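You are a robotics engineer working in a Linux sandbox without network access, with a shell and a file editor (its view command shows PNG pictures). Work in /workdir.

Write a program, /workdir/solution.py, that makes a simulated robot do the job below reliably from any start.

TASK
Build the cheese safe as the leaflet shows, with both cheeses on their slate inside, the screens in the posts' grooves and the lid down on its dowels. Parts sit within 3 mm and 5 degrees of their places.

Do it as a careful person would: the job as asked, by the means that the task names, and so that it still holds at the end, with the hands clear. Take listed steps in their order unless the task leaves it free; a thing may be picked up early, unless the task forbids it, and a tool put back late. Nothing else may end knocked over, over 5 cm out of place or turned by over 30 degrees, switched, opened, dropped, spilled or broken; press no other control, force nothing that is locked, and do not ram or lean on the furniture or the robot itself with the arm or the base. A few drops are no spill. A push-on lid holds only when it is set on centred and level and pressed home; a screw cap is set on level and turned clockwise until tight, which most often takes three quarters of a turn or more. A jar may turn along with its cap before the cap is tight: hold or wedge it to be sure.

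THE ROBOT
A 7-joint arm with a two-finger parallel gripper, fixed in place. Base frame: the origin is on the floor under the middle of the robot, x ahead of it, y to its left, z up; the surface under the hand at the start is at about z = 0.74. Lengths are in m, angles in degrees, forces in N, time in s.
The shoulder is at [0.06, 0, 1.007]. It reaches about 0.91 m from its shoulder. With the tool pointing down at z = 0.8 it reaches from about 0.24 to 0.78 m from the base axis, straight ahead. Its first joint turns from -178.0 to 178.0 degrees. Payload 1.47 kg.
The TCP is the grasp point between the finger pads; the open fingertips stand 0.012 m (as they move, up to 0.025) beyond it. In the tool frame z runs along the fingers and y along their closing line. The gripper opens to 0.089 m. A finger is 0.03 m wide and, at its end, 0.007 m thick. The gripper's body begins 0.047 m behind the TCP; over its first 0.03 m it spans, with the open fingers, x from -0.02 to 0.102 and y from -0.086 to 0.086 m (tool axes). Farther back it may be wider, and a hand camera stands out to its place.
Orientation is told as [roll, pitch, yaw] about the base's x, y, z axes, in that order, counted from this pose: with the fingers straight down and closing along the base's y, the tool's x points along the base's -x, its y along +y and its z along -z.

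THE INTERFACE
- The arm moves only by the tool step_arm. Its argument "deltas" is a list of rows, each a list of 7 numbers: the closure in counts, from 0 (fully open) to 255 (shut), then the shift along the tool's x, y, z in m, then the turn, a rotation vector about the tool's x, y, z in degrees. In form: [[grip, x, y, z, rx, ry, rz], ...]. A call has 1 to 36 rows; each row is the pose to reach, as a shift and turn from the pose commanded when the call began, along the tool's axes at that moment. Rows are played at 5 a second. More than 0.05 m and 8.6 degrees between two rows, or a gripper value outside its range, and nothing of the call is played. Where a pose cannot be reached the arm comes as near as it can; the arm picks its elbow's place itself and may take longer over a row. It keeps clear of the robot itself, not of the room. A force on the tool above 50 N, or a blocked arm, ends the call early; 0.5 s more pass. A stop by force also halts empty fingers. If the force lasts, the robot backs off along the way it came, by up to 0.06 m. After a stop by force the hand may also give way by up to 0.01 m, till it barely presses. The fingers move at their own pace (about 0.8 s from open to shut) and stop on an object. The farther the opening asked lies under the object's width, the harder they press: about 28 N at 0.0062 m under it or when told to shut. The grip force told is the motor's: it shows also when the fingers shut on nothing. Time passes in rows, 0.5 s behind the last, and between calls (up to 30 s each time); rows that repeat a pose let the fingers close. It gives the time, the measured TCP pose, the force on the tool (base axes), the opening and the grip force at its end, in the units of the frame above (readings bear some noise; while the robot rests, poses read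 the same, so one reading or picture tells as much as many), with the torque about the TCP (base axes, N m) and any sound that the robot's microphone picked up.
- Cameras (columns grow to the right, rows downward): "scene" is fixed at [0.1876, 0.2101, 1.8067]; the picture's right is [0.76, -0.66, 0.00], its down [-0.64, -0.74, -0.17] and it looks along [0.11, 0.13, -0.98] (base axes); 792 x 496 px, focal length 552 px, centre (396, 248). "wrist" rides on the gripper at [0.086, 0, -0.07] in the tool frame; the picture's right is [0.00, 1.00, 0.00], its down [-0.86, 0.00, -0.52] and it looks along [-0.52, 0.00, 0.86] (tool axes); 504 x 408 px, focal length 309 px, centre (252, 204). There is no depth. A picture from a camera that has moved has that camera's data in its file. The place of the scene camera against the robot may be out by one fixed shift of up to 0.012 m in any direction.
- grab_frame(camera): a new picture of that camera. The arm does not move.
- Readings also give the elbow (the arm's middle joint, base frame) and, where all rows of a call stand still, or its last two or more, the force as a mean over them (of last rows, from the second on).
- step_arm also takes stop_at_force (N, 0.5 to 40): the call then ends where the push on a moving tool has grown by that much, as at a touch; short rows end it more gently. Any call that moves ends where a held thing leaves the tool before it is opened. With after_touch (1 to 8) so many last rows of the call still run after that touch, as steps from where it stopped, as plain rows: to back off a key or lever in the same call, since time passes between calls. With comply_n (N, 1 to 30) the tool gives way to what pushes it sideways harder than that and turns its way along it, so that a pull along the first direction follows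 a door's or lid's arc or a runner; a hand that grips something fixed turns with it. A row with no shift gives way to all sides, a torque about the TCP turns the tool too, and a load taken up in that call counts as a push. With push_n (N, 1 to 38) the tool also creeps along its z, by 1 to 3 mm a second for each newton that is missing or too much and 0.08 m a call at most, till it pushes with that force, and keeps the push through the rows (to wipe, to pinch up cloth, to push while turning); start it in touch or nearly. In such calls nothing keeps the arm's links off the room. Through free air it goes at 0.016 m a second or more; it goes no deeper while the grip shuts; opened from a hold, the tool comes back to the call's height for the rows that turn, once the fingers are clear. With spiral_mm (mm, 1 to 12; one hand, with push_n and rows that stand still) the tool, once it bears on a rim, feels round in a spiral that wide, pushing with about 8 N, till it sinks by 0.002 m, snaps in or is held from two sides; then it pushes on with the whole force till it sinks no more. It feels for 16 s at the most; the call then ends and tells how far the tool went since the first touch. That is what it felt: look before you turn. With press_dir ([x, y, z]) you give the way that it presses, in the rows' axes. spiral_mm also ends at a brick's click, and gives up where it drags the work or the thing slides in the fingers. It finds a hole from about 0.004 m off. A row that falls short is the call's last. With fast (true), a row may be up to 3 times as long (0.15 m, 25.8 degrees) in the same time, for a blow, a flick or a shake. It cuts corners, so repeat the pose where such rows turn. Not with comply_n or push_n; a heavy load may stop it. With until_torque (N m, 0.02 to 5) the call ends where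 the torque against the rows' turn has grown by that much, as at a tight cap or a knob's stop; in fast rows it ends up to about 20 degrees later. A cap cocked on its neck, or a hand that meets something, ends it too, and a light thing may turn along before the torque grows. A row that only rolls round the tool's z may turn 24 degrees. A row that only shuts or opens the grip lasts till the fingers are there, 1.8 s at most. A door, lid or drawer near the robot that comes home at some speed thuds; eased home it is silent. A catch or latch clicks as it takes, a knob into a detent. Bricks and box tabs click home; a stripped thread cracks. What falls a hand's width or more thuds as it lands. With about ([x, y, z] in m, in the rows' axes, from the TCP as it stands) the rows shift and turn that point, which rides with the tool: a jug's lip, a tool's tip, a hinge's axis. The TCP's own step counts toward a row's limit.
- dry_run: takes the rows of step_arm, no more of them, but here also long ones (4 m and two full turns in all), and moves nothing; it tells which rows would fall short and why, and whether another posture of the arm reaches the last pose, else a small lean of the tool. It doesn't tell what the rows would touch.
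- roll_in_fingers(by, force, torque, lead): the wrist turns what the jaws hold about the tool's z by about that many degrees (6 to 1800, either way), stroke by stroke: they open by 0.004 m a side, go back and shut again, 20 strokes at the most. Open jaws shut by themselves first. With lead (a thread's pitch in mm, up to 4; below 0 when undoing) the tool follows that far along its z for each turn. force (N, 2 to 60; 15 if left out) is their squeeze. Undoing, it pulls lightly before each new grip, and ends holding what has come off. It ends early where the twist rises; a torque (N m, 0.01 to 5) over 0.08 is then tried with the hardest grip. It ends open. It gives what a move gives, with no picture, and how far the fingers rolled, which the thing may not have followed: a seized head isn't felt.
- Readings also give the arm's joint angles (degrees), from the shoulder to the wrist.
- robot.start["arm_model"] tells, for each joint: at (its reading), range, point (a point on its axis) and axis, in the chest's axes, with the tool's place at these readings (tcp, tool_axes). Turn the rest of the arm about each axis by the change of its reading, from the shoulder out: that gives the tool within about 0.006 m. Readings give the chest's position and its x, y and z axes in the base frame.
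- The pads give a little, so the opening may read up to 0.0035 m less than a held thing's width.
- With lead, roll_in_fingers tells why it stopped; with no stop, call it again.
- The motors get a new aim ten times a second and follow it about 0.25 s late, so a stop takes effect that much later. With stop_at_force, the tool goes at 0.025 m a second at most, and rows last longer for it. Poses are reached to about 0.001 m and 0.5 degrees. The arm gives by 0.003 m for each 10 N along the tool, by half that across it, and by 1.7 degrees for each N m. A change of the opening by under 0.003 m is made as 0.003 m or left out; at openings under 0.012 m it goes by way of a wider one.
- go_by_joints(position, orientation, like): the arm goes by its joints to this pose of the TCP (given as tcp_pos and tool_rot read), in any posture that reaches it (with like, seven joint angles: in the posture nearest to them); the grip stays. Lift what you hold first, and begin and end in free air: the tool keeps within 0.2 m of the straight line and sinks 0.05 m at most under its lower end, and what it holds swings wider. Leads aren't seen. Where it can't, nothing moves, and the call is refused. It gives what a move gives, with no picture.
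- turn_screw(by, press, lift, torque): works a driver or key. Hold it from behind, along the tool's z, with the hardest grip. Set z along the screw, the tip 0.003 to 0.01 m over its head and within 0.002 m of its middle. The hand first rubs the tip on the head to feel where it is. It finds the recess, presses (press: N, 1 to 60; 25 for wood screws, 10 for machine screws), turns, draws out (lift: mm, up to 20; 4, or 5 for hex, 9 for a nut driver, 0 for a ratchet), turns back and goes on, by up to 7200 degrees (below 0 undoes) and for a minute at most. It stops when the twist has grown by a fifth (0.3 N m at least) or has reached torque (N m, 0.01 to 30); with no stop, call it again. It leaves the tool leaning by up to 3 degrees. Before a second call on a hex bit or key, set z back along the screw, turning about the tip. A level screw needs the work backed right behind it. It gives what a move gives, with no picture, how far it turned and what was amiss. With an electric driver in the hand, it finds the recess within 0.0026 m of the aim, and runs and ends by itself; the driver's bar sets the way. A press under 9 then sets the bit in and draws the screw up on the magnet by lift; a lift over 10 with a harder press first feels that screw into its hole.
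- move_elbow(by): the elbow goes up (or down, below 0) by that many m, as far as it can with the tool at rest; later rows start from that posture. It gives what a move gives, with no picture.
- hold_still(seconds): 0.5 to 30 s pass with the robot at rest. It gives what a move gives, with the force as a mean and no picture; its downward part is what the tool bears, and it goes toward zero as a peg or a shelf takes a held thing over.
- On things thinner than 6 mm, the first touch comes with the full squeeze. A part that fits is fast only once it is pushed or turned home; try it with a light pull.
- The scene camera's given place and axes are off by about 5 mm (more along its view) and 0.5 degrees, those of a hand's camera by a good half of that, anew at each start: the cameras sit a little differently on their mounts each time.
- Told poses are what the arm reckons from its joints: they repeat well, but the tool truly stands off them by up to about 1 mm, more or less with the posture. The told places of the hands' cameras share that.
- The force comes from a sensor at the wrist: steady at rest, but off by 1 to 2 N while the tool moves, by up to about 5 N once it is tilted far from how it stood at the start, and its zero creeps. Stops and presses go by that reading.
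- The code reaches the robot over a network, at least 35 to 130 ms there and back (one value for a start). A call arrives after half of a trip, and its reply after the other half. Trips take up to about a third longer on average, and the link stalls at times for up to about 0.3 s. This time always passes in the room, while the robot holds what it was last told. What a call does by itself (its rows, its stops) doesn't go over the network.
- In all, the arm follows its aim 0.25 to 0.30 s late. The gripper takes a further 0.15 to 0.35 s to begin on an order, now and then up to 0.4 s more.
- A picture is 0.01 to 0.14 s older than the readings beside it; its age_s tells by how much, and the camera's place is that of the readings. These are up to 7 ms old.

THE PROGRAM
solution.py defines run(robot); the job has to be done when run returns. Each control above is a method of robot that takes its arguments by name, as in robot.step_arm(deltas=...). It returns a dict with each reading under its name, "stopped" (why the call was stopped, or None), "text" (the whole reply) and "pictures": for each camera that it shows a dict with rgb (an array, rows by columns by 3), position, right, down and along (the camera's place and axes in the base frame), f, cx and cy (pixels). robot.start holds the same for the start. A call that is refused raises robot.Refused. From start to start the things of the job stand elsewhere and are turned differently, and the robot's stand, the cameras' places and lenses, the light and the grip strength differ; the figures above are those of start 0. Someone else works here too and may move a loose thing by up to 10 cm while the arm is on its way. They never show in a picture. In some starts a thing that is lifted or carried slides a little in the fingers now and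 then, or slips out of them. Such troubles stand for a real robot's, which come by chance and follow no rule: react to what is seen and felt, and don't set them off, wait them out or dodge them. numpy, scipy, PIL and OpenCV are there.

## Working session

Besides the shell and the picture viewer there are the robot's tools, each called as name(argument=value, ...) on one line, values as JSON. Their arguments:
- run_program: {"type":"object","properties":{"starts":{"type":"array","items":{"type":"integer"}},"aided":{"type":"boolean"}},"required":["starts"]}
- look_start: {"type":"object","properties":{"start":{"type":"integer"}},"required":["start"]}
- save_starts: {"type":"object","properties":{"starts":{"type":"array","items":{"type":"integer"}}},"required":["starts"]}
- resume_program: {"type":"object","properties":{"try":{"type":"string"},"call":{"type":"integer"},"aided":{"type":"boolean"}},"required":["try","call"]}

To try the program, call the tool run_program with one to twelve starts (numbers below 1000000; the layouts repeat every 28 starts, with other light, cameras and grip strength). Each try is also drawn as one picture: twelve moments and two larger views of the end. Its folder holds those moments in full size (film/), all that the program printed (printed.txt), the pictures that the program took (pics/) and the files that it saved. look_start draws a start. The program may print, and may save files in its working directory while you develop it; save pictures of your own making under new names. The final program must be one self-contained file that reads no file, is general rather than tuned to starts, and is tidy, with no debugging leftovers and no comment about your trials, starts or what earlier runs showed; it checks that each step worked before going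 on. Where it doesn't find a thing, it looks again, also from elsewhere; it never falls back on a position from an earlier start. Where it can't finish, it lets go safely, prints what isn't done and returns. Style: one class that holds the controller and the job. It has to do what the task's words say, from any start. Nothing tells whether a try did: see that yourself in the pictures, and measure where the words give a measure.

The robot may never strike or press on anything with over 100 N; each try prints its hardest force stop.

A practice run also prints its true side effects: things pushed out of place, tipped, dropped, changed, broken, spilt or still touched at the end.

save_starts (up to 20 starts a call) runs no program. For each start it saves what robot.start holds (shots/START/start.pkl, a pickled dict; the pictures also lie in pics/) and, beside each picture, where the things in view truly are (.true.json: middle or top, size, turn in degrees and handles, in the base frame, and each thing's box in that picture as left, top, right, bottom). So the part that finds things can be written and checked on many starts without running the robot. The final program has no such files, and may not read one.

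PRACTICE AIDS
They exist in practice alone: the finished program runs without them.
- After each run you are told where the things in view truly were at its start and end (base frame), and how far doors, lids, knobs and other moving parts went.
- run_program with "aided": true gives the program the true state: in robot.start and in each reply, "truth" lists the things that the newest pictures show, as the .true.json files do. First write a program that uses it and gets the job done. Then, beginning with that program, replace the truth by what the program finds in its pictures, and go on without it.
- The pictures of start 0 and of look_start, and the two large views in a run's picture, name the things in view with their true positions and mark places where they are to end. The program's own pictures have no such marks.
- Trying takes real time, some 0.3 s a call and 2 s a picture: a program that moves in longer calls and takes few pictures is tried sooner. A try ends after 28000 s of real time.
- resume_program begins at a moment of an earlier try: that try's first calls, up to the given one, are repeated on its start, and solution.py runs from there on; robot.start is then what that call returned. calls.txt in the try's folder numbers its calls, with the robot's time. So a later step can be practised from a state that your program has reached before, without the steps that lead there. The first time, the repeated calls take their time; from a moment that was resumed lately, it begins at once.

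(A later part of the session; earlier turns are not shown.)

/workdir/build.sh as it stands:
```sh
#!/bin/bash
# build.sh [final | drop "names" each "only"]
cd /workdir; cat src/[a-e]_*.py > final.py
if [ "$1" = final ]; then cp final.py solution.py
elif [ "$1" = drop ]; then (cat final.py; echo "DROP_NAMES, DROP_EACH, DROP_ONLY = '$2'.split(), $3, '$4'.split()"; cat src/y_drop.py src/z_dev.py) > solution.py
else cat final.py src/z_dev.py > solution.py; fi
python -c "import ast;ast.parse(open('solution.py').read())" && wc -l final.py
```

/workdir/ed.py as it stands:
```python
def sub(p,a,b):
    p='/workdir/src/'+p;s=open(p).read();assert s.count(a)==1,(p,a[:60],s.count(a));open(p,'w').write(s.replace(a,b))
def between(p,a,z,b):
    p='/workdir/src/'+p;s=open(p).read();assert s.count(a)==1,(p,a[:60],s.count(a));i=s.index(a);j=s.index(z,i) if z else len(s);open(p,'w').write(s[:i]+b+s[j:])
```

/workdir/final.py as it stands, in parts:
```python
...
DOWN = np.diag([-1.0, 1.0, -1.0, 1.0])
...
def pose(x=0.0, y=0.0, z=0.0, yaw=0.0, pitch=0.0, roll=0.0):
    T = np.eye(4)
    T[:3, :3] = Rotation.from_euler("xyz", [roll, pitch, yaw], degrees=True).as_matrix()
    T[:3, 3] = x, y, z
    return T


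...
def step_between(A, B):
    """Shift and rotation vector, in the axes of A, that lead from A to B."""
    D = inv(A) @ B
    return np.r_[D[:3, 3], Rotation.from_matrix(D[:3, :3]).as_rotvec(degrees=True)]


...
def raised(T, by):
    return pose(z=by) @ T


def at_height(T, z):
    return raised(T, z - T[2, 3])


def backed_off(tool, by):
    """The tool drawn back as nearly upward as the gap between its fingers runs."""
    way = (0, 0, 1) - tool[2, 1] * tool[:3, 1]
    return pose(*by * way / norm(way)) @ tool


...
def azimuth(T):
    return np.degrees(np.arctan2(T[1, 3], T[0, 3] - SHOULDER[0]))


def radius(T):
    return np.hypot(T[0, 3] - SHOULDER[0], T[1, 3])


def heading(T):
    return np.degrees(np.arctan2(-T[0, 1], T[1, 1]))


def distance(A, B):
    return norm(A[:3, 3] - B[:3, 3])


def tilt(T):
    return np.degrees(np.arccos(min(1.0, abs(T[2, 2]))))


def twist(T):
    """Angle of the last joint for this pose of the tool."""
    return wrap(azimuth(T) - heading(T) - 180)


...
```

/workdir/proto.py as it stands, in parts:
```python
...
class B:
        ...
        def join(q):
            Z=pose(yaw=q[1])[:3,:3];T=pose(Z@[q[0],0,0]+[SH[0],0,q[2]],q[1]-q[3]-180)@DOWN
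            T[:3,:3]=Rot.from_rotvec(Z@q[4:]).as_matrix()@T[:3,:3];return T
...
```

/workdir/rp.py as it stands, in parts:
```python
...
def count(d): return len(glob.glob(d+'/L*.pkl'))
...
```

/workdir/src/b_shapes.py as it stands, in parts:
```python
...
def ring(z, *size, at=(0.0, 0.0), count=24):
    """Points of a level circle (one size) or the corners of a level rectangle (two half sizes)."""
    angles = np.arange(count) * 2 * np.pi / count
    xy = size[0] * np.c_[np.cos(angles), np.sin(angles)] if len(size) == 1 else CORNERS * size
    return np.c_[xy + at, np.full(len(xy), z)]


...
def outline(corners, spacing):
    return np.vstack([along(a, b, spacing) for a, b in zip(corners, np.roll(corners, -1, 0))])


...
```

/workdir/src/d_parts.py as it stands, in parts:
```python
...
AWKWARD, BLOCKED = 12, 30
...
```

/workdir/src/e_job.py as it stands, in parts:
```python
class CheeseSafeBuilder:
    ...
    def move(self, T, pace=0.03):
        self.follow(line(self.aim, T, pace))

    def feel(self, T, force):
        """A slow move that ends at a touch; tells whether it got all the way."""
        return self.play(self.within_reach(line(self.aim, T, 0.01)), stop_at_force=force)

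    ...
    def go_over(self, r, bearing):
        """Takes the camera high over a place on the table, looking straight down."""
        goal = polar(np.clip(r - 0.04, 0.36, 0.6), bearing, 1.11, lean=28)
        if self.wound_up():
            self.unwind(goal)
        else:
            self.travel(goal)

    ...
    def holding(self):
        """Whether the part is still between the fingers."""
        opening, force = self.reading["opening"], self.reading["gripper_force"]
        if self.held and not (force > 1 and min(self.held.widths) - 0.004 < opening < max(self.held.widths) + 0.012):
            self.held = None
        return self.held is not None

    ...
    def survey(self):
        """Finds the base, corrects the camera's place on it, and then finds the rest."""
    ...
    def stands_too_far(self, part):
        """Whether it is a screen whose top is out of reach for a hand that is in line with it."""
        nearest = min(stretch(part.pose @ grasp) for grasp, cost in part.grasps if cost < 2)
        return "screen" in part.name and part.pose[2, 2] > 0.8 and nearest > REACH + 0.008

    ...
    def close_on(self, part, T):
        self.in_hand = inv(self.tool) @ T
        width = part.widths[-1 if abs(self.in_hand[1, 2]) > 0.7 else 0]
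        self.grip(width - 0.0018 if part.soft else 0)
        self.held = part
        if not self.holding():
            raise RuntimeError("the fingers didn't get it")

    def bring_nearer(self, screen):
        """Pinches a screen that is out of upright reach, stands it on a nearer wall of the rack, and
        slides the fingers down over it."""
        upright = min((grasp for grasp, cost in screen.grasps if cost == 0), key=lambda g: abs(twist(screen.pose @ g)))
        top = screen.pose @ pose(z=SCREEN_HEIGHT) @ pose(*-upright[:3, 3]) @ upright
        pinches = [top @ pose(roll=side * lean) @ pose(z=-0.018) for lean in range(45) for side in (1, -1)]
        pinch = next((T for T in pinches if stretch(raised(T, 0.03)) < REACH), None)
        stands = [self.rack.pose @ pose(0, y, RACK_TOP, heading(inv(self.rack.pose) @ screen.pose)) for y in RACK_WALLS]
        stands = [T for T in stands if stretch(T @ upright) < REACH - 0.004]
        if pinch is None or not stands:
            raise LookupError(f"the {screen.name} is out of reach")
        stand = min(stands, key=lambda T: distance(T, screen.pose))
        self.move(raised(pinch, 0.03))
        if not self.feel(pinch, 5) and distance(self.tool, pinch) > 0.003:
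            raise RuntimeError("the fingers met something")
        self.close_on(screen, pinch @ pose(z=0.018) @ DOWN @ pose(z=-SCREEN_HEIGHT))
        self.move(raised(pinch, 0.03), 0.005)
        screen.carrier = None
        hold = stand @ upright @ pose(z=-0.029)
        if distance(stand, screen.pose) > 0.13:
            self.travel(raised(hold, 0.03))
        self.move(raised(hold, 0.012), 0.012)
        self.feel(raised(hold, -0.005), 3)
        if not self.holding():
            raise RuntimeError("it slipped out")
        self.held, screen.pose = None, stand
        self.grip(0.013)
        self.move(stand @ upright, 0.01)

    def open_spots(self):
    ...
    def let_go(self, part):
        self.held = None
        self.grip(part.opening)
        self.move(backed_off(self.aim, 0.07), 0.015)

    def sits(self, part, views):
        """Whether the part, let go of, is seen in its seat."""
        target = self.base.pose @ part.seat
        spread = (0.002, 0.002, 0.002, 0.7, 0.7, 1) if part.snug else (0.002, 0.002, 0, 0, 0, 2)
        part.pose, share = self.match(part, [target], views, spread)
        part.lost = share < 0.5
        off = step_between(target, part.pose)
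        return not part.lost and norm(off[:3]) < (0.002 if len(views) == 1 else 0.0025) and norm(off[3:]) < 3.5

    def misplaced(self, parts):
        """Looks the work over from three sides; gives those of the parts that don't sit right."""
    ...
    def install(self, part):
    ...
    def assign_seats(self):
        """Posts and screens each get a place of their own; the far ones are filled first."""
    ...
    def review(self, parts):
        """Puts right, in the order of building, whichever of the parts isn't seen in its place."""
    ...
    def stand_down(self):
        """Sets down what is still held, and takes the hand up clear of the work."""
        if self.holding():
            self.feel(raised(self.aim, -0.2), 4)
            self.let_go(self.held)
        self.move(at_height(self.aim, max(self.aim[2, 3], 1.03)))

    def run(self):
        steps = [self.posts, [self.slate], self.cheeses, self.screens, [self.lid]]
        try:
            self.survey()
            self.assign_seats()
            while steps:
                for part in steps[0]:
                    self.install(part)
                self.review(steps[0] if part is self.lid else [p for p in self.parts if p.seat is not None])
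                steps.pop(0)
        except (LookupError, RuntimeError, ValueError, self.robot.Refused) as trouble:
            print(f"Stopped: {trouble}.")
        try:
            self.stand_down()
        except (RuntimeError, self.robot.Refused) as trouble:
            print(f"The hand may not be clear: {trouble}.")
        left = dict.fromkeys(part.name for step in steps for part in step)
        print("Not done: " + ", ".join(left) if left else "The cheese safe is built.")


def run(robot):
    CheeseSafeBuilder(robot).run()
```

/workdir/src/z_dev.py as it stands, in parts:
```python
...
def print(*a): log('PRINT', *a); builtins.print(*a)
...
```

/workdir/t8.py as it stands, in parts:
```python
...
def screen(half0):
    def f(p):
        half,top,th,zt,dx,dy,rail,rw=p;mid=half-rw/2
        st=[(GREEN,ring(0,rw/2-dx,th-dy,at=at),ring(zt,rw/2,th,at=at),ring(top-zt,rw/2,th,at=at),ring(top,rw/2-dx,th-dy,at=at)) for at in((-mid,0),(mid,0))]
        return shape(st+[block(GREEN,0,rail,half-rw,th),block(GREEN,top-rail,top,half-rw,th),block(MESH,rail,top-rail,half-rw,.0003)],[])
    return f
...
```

```bash
cd /workdir && diff <(cat src_v2/[a-e]_*.py) final.py | cut -c1-170
```

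```text
5a6,7
> from functools import cache
> from itertools import islice
316a319,326
> def finger_points(opening):
>     """Points all over the fingers, closer together along them than the thinnest part is thick."""
>     sections = [box[[0, 1, 5, 4]] * (1 - k) + box[[2, 3, 7, 6]] * k for box in finger_boxes(opening)
>                 for k in np.linspace(0, 1, int(np.ptp(box[:, 2]) / 0.005) + 1)]
>     return np.vstack([points for section in sections for points in (section, outline(section, 0.016))])
> 
> 
> @cache
318,319c328,329
<     """Points all over the side of the hand that meets things first, in the tool's frame."""
<     fingers = [outline(box[[k, k + 1, k + 5, k + 4]], 0.008) for box in finger_boxes(opening) for k in (0, 2)]
---
>     """Points all over the side of the hand that meets things first, and between its pads, in the tool's frame."""
>     gap = [outline(ring(z, 0.015, opening / 2 + 0.001), 0.005) for z in (0.01, -0.01)]
324c334
<     return np.vstack(fingers + palm + camera + wrist + forearm)
---
>     return np.vstack([finger_points(opening)] + gap + palm + camera + wrist + forearm)
603c613
< BLOCKED = 30
---
> AWKWARD, BLOCKED = 12, 30
631c641
<     vars(item).update(handling, seat=None, lost=False)
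---
>     vars(item).update(handling, seat=None, lost=False, failed=[])
654c664
< def grasps_by_edge(half_x, half_y, thickness):
---
> def grasps_by_edge(half_x, half_y, thickness, depth=0.004):
656,657c666,679
<     return [(pose(z=thickness / 2, yaw=yaw) @ pose(0, half - 0.004, roll=-90) @ pose(pitch=lean) @ pose(yaw=flip) @ DOWN, 5)
<             for yaw, half in zip(range(0, 360, 90), (half_y, half_x) * 2) for lean in (0, -25, 25) for flip in (0, 180)]
---
>     return [(pose(z=thickness / 2, yaw=yaw) @ pose(x, out - depth, roll=-90) @ pose(pitch=lean) @ pose(yaw=flip) @ DOWN, 5 + 20 * abs(x))
>             for yaw, (out, aside) in zip(range(0, 360, 90), [(half_y, half_x), (half_x, half_y)] * 2)
>             for x in sorted({k * max(0.0, aside - 0.028) for k in (-1, 0, 1)}) for lean in (0, -25, 25) for flip in (0, 180)]
> 
> 
> def makeshifts():
>     """Ways to take a grasp leaned, less deep or askew: the change of the grasp, the skew and the added cost.
> 
>     The skew leads from the grasp to the tool's pose; the part turns by as much when the fingers shut.
>     """
>     def about_tips(back, **turn):
>         return pose(z=0.014 + 0.7 * back, **turn) @ pose(z=-0.014 - 0.7 * back)
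>     return [(about_tips(0, pitch=lean) @ pose(z=-back), about_tips(back, roll=skew), 2 + abs(lean) / 20 + 200 * back + (skew / 14) ** 2)
>             for lean in (0, -20, 20) for back in (0, 0.006, 0.012) for skew in range(-40, 41, 8)]
669a692,696
> def either_way_up(seats):
>     """A screen's top and bottom are alike."""
>     return seats + [seat @ pose(z=SCREEN_HEIGHT, roll=180) for seat in seats]
> 
> 
675c702
<     rests = [rest(model, 0.03, 15, lying, probes), rest(model, 0.034, 20, probes=model.probes + [(GROOVE, 0.5, grooves)])]
---
>     rests = [rest(model, 0.03, 15, lying, probes), rest(model, 0.034, 30, probes=model.probes + [(GROOVE, 0.5, grooves)])]
705c732,734
< def make_screen(name, model, rack, slot):
---
> def make_screen(name, half, rack, slot):
>     model, flat = screen_shape(half), pose(0, -SCREEN_HEIGHT / 2, 0.003, roll=-90)
>     by_edge = [(inv(flat) @ grasp, cost) for grasp, cost in grasps_by_edge(half, SCREEN_HEIGHT / 2, 0.006, -0.002)]
708c737
<         grasps=grasps_from_above(SCREEN_HEIGHT - 0.011, 180, (0, 12)),
---
>         grasps=grasps_from_above(SCREEN_HEIGHT - 0.011, 180, (0, 12)) + by_edge,
711c740
<         rests=[rest(model, 0.04, 35)])
---
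>         rests=[rest(model, 0.04, 35), rest(model, 0.15, 75, flat, board_probes(half, SCREEN_HEIGHT / 2, 0.003, GREEN, 0.008))])
741c770
<         kinds = [("short screen", screen_shape(0.058))] * 2 + [("long screen", screen_shape(0.078))] * 2
---
>         kinds = [("short screen", 0.058)] * 2 + [("long screen", 0.078)] * 2
817a847,851
>     def wound_up(self):
>         """Whether the arm has drifted so far from its plain posture that a joint may come to its limit."""
>         angles = self.reading["joint angles"]
>         return abs(angles[2]) > 35 or abs(angles[4]) > 45
> 
819c853,856
<         """Goes to a pose high over the table by the joints, ending with the elbow up."""
---
>         """Goes up, and then by the joints to a pose high over the table, ending in the plain posture."""
>         self.play(self.within_reach(line(self.aim, at_height(self.aim, 1.08), 0.03)))
>         if self.tool[2, 3] < self.safe_height(self.tool):
>             raise RuntimeError("the hand can't be raised")
824a862,869
>     def go_over(self, r, bearing):
>         """Takes the camera high over a place on the table, looking straight down."""
>         goal = polar(np.clip(r - 0.04, 0.36, 0.6), bearing, 1.11, lean=28)
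>         if self.wound_up():
>             self.unwind(goal)
>         else:
>             self.travel(goal)
> 
836c881
<         if self.held and (force < 1 or all(abs(opening - width) > 0.004 for width in self.held.widths)):
---
>         if self.held and not (force > 1 and min(self.held.widths) - 0.004 < opening < max(self.held.widths) + 0.012):
913c958
<         """Whether the part at T would rest on something without sinking into it."""
---
>         """Whether the part at T would rest on something without sinking into it, and isn't another part."""
915c960,961
<         return -0.004 < min(points[:, 2].min() - TABLE, *self.room(points, part)) < 0.006
---
>         shared = max((clearance(points, t.model, t.pose) < 0.001).mean() for t in self.others(part))
>         return shared < 0.55 and -0.006 < min(points[:, 2].min() - TABLE, *self.room(points, part)) < 0.006
934,940c980
<         """A view straight down from high over the table."""
<         goal = polar(np.clip(r - 0.04, 0.36, 0.6), bearing, 1.11, lean=28)
<         if abs(self.reading["joint angles"][4]) > 45:
<             self.move(at_height(self.aim, 1.08))
<             self.unwind(goal)
<         else:
<             self.travel(goal)
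---
>         self.go_over(r, bearing)
1036c1076
<         cost += (twist(tool) / 180) ** 2 + max(0.0, abs(twist(tool)) - 160 + lean / 3) + (lean / 50) ** 4
---
>         cost += (twist(tool) / 180) ** 2 + max(0.0, abs(twist(tool)) - 160 + lean / 3) + (lean / 45) ** 4
1045a1086,1090
>     def stands_too_far(self, part):
>         """Whether it is a screen whose top is out of reach for a hand that is in line with it."""
>         nearest = min(stretch(part.pose @ grasp) for grasp, cost in part.grasps if cost < 2)
>         return "screen" in part.name and part.pose[2, 2] > 0.8 and nearest > REACH + 0.008
> 
1047,1054c1092,1117
<         """The grasp that suits both taking the part and putting it in its place."""
<         options = sorted(((cost + self.effort(part.pose @ grasp, part, 0.01) + norm(step_between(self.aim, part.pose @ grasp)[3:]) / 400, k)
<                           for k, (grasp, cost) in enumerate(part.grasps)))
<         _, k = min(options[:10], key=lambda o: o[0] + min(BLOCKED, self.best_seat(part, part.grasps[o[1]][0])[0]))
<         grasp = part.grasps[k][0]
<         if self.room(apply(part.pose @ grasp, hand_points(part.opening)), part).min() < -0.002:
<             raise LookupError(f"the hand has no room to take the {part.name}")
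<         return grasp
---
>         """The grasp that suits both taking the part and putting it in its place, and the skew to take it with."""
>         fingers, hand = finger_points(part.opening), hand_points(part.opening)
> 
>         def room(tool):
>             return self.room(np.vstack([apply(backed_off(tool, by), hand) for by in (0, 0.035, 0.07)]), part).min()
> 
>         def rated(grasp, skew, cost):
>             tool = part.pose @ grasp @ skew
>             cost += 8 * sum(norm(step_between(tool, T) / ([0.01] * 3 + [15] * 3)) < 1 for T in part.failed)
>             cost += self.effort(tool, part, 0.01) + norm(step_between(self.aim, tool)[3:]) / 400
>             return SimpleNamespace(grasp=grasp, skew=skew, tool=tool, cost=cost)
> 
>         def best(options):
>             return list(islice((o for o in sorted(options, key=lambda o: o.cost)[:300] if room(o.tool) > -0.001), 10))
> 
>         too_far = self.stands_too_far(part)
>         options = best(rated(grasp, np.eye(4), cost) for grasp, cost in part.grasps if cost == 0 or not too_far)
>         if not options or (options[0].cost > AWKWARD and not too_far):
>             options = best(options + [
>                 rated(grasp @ change, skew, cost + more) for change, skew, more in makeshifts() for grasp, cost in part.grasps
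>                 if (part.pose @ grasp @ change @ skew)[2, 2] < -0.3
>                 and clearance(fingers, part.model, inv(grasp @ change @ skew)).min() > 0.002])
>         if not options or (options[0].cost > 2 * BLOCKED and not too_far):
>             raise LookupError(f"the hand can't get at the {part.name}")
>         choice = min(options, key=lambda o: o.cost + min(AWKWARD, self.best_seat(part, o.grasp)[0]))
>         return choice.grasp, choice.skew
1057c1120
<         """Brings the open hand over the part and follows it until it is seen to stay; gives the grasp."""
---
>         """Brings the open hand over the part and follows it until it is seen to stay; gives grasp and skew."""
1061c1124
<             before, grasp = part.pose, self.choose_grasp(part)
---
>             before, (grasp, skew) = part.pose, self.choose_grasp(part)
1063c1126,1128
<             self.travel(backed_off(part.pose @ grasp, 0.07))
---
>             if self.wound_up():
>                 self.go_over(radius(part.pose), azimuth(part.pose))
>             self.travel(backed_off(part.pose @ grasp @ skew, 0.07))
1066c1131
<                 return grasp
---
>                 return grasp, skew
1071,1072c1136,1138
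<         grasp = self.approach(part)
<         if "screen" in part.name and tilt(part.pose) < 3 and stretch(part.pose @ grasp) > REACH + 0.008:
---
>         grasp, skew = self.approach(part)
>         before, tool = part.pose, part.pose @ grasp @ skew
>         if self.stands_too_far(part):
1075,1078c1141,1143
<             before = part.pose
<             self.move(backed_off(part.pose @ grasp, 0.055))
<             if not self.feel(part.pose @ grasp, 5) and distance(self.tool, part.pose @ grasp) > 0.004:
<                 part.grasps = [(g, cost + 4 * (g is grasp)) for g, cost in part.grasps]
---
>             self.move(backed_off(tool, 0.055))
>             if not self.feel(tool, 5) and distance(self.tool, tool) > 0.004:
>                 part.failed.append(tool)
1082c1147
<         self.close_on(part, part.pose)
---
>         self.close_on(part, part.pose @ grasp @ skew @ inv(grasp))
1100c1165
<         upright = min((grasp for grasp, _ in screen.grasps if tilt(grasp) < 1), key=lambda g: abs(twist(screen.pose @ g)))
---
>         upright = min((grasp for grasp, cost in screen.grasps if cost == 0), key=lambda g: abs(twist(screen.pose @ g)))
1102c1167
<         pinches = [top @ pose(roll=side * lean) @ pose(z=-0.018) for lean in range(35) for side in (1, -1)]
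---
>         pinches = [top @ pose(roll=side * lean) @ pose(z=-0.018) for lean in range(45) for side in (1, -1)]
1115a1181,1182
>         if distance(stand, screen.pose) > 0.13:
>             self.travel(raised(hold, 0.03))
1249a1317
>         unsure = self.holding() and not self.sight_held()
1252c1320
<         if self.best_seat(part, inv(self.in_hand))[0] > BLOCKED:
---
>         if unsure or self.best_seat(part, inv(self.in_hand))[0] > BLOCKED:
1290,1291c1358,1359
<         ends = far_first([turned(x, 0, BOARD, 180, 90) for x in (-0.085, 0.085)])
<         sides = far_first([turned(0, y, BOARD, 180) for y in (-0.065, 0.065)])
---
>         ends = far_first([either_way_up(turned(x, 0, BOARD, 180, 90)) for x in (-0.085, 0.085)])
>         sides = far_first([either_way_up(turned(0, y, BOARD, 180)) for y in (-0.065, 0.065)])
```

```bash
cd /workdir && cat ed.py && cat > /tmp/e1.py <<'EOF'
import sys; sys.path.insert(0,'/workdir')
import re
def rep(f, a, b):
    s=open(f).read(); assert s.count(a)==1, (s.count(a), a); open(f,'w').write(s.replace(a,b))
J='src/e_job.py'
rep(J, '''        before, tool = part.pose, part.pose @ grasp @ skew
        if self.stands_too_far(part):
            self.bring_nearer(part)
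        else:
            self.move(backed_off(tool, 0.055))
            if not self.feel(tool, 5) and distance(self.tool, tool) > 0.004:
                part.failed.append(tool)
                raise RuntimeError("the fingers met something")
''','''        before, tool = part.pose, part.pose @ grasp @ skew
        part.failed.append(tool)
        if self.stands_too_far(part):
            self.bring_nearer(part, grasp)
        else:
            self.move(backed_off(tool, 0.055))
            if not self.feel(tool, 5) and distance(self.tool, tool) > 0.004:
                raise RuntimeError("the fingers met something")
''')
rep(J, '''        self.close_on(part, part.pose @ grasp @ skew @ inv(grasp))
        if not self.feel(raised(self.aim, part.draw), 15) and self.holding():
            self.feel(raised(self.aim, part.draw), 25)
        part.carrier = None
''','''        self.close_on(part, part.pose @ grasp @ skew @ inv(grasp))
        taken_at = self.aim
        if not self.feel(raised(self.aim, part.draw), 15) and self.holding():
            self.feel(raised(self.aim, part.draw), 25)
        if self.holding() and tilt(skew) < 1 and self.reading["opening"] > max(part.widths) + 0.004:
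            self.feel(taken_at, 5)
            self.let_go(part)
            raise RuntimeError("it doesn't lie flat between the fingers")
        part.failed.pop()
        part.carrier = None
''')
rep(J, '''    def bring_nearer(self, screen):
        """Pinches a screen that is out of upright reach, stands it on a nearer wall of the rack, and
        slides the fingers down over it."""
        upright = min((grasp for grasp, cost in screen.grasps if cost == 0), key=lambda g: abs(twist(screen.pose @ g)))
''','''    def bring_nearer(self, screen, grasp):
        """Pinches a screen that is out of upright reach, stands it on a nearer wall of the rack, and
        slides the fingers down over it to the grasp."""
        upright = pose(z=grasp[2, 3], yaw=heading(grasp)) @ DOWN
''')
rep(J, '''        self.move(stand @ upright, 0.01)
''','''        self.move(stand @ grasp, 0.01)
''')
rep(J, '''        self.move(at_height(self.aim, max(self.aim[2, 3], 1.03)))
''','''        self.go_over(radius(self.aim), azimuth(self.aim))
''')
rep('src/b_shapes.py', '''    gap = [outline(ring(z, 0.015, opening / 2 + 0.001), 0.005) for z in (0.01, -0.01)]
''','''    gap = [outline(ring(z, 0.015, opening / 2 + 0.001), 0.005) for z in (0.019, 0.005, -0.01)]
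''')
EOF
python /tmp/e1.py; grep -n "cost < 2\|cost == 0" src/e_job.py; cat digest.py | head -40
```

```text
def sub(p,a,b):
    p='/workdir/src/'+p;s=open(p).read();assert s.count(a)==1,(p,a[:60],s.count(a));open(p,'w').write(s.replace(a,b))
def between(p,a,z,b):
    p='/workdir/src/'+p;s=open(p).read();assert s.count(a)==1,(p,a[:60],s.count(a));i=s.index(a);j=s.index(z,i) if z else len(s);open(p,'w').write(s[:i]+b+s[j:])
339:        nearest = min(stretch(part.pose @ grasp) for grasp, cost in part.grasps if cost < 2)
359:        options = best(rated(grasp, np.eye(4), cost) for grasp, cost in part.grasps if cost == 0 or not too_far)
import sys,re,glob
for d in sys.argv[1:]:
    L=open(d+'/log.txt').read().split('\n'); part=''; out=[]; chk=[]
    for i,l in enumerate(L):
        if l.startswith('=='): part=l
        elif l.startswith('PRINT') or l.startswith('  >>') or 'NOT confirmed' in l or ('CHECK' in l and 'False' in l) or ('discover' in l and 'False' in l) or 'SOUND' in l or 'Traceback' in l or 'Error' in l or ('  stop' in l and 'as much as was asked' not in l):
            n=[x for x in L[:i] if x.startswith('  look')]; k=n[-1].split()[1] if n else ''
            l=re.sub(r'; the commanded pose[^{)]*','',l)
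            out.append(f'  [{part[3:].split(" t ")[0]} L{k}] {l.strip()[:170]}')
    print(d, len([x for x in L if x.startswith('  look')]),'looks'); print('\n'.join(out))
```

View /workdir/runs/036_start53/film.png

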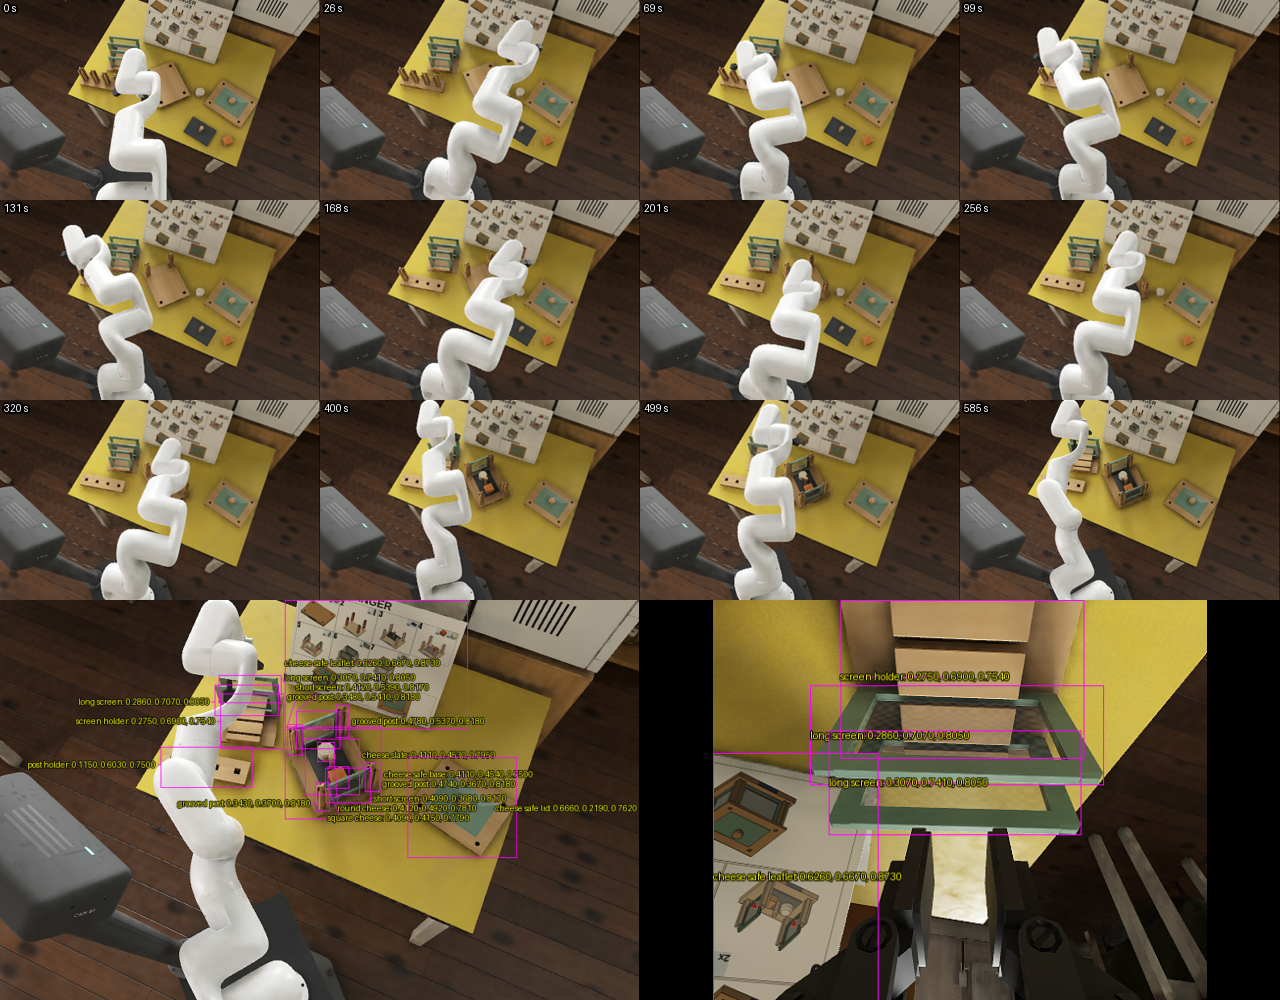

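```bash
cd /workdir && cat > /tmp/e2.py <<'EOF'
import sys; sys.path.insert(0,'/workdir')
from ed import *
J='e_job.py'
sub(J,'''    def bring_nearer(self, screen, grasp):
        """Pinches a screen that is out of upright reach, stands it on a nearer wall of the rack, and
        slides the fingers down over it to the grasp."""
        upright = pose(z=grasp[2, 3], yaw=heading(grasp)) @ DOWN
''','''    def bring_nearer(self, screen, upright):
        """Pinches a screen that is out of reach for the upright grasp, stands it on a nearer wall of
        the rack, and slides the fingers down over it to that grasp."""
''')
sub(J,"self.move(stand @ grasp, 0.01)","self.move(stand @ upright, 0.01)")
sub(J,"        if not options or (options[0].cost > AWKWARD and not too_far):","        if not too_far and (not options or options[0].cost > AWKWARD):")
sub(J,'''        off = step_between(target, part.pose)
        return not part.lost and norm(off[:3]) < (0.002 if len(views) == 1 else 0.0025) and norm(off[3:]) < 3.5
''','''        off = step_between(target, part.pose)
        part.done = not part.lost and norm(off[:3]) < (0.002 if len(views) == 1 else 0.0025) and norm(off[3:]) < 3.5
        return part.done
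''')
between(J,"    def run(self):","\n\ndef run(robot)",'''    def run(self):
        try:
            self.survey()
            self.assign_seats()
            for step in (self.posts, [self.slate], self.cheeses, self.screens, [self.lid]):
                for part in step:
                    self.install(part)
                self.review(step if self.lid.done else [part for part in self.parts if part.done])
        except (LookupError, RuntimeError, ValueError, self.robot.Refused) as trouble:
            print(f"Stopped: {trouble}.")
        try:
            self.stand_down()
        except (RuntimeError, self.robot.Refused) as trouble:
            print(f"The hand may not be clear: {trouble}.")
        left = [part.name for part in self.parts if not part.done]
        print("Not in place: " + ", ".join(left) if left else "The cheese safe is built.")
''')
sub('d_parts.py',"seat=None, lost=False, failed=[])","seat=None, done=False, lost=False, failed=[])")
EOF
python /tmp/e2.py && ./build.sh && tail -8 src/e_job.py
```

```text
1406 final.py
        except (RuntimeError, self.robot.Refused) as trouble:
            print(f"The hand may not be clear: {trouble}.")
        left = [part.name for part in self.parts if not part.done]
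        print("Not in place: " + ", ".join(left) if left else "The cheese safe is built.")


def run(robot):
    CheeseSafeBuilder(robot).run()
```

run_program(starts=[53], aided=true)

```text
start 53: the program ran to its end; ended at 559 s after 307 calls; force stops 0; side effects: none; picture: runs/037_start53/film.png
truly, at the start (base frame, m): cheese safe base middle [0.411, 0.454, 0.75], turned -92.0 degrees; grooved post middle [0.046, 0.657, 0.818], turned -37.0 degrees; grooved post middle [0.093, 0.621, 0.818], turned -37.0 degrees; grooved post middle [0.139, 0.586, 0.818], turned -37.0 degrees; grooved post middle [0.185, 0.551, 0.818], turned -37.0 degrees; short screen middle [0.242, 0.64, 0.805], turned -33.0 degrees; short screen middle [0.264, 0.674, 0.805], turned -33.0 degrees; long screen middle [0.286, 0.707, 0.805], turned -33.0 degrees; long screen middle [0.307, 0.741, 0.805], turned -33.0 degrees; cheese slate middle [0.453, 0.157, 0.775], turned -59.0 degrees; round cheese middle [0.548, 0.335, 0.755], turned 50.0 degrees; square cheese middle [0.547, 0.057, 0.753], turned -91.0 degrees; cheese safe lid middle [0.666, 0.219, 0.762], turned 117.0 degrees; post holder middle [0.116, 0.604, 0.75], turned -37.0 degrees; screen holder middle [0.275, 0.69, 0.754], turned -33.0 degrees
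truly, at the end (base frame, m): cheese safe base middle [0.411, 0.454, 0.75], turned -91.0 degrees; grooved post middle [0.344, 0.371, 0.818], turned -2.0 degrees; grooved post middle [0.474, 0.367, 0.818], turned 179.0 degrees; grooved post middle [0.348, 0.541, 0.818], turned -92.0 degrees; grooved post middle [0.478, 0.537, 0.818], turned -91.0 degrees; short screen middle [0.409, 0.369, 0.817], turned -2.0 degrees; cheese safe lid middle [0.411, 0.453, 0.897], turned -92.0 degrees; cheese safe leaflet middle [0.626, 0.667, 0.873], turned -46.0 degrees
The cheese safe is built.
```

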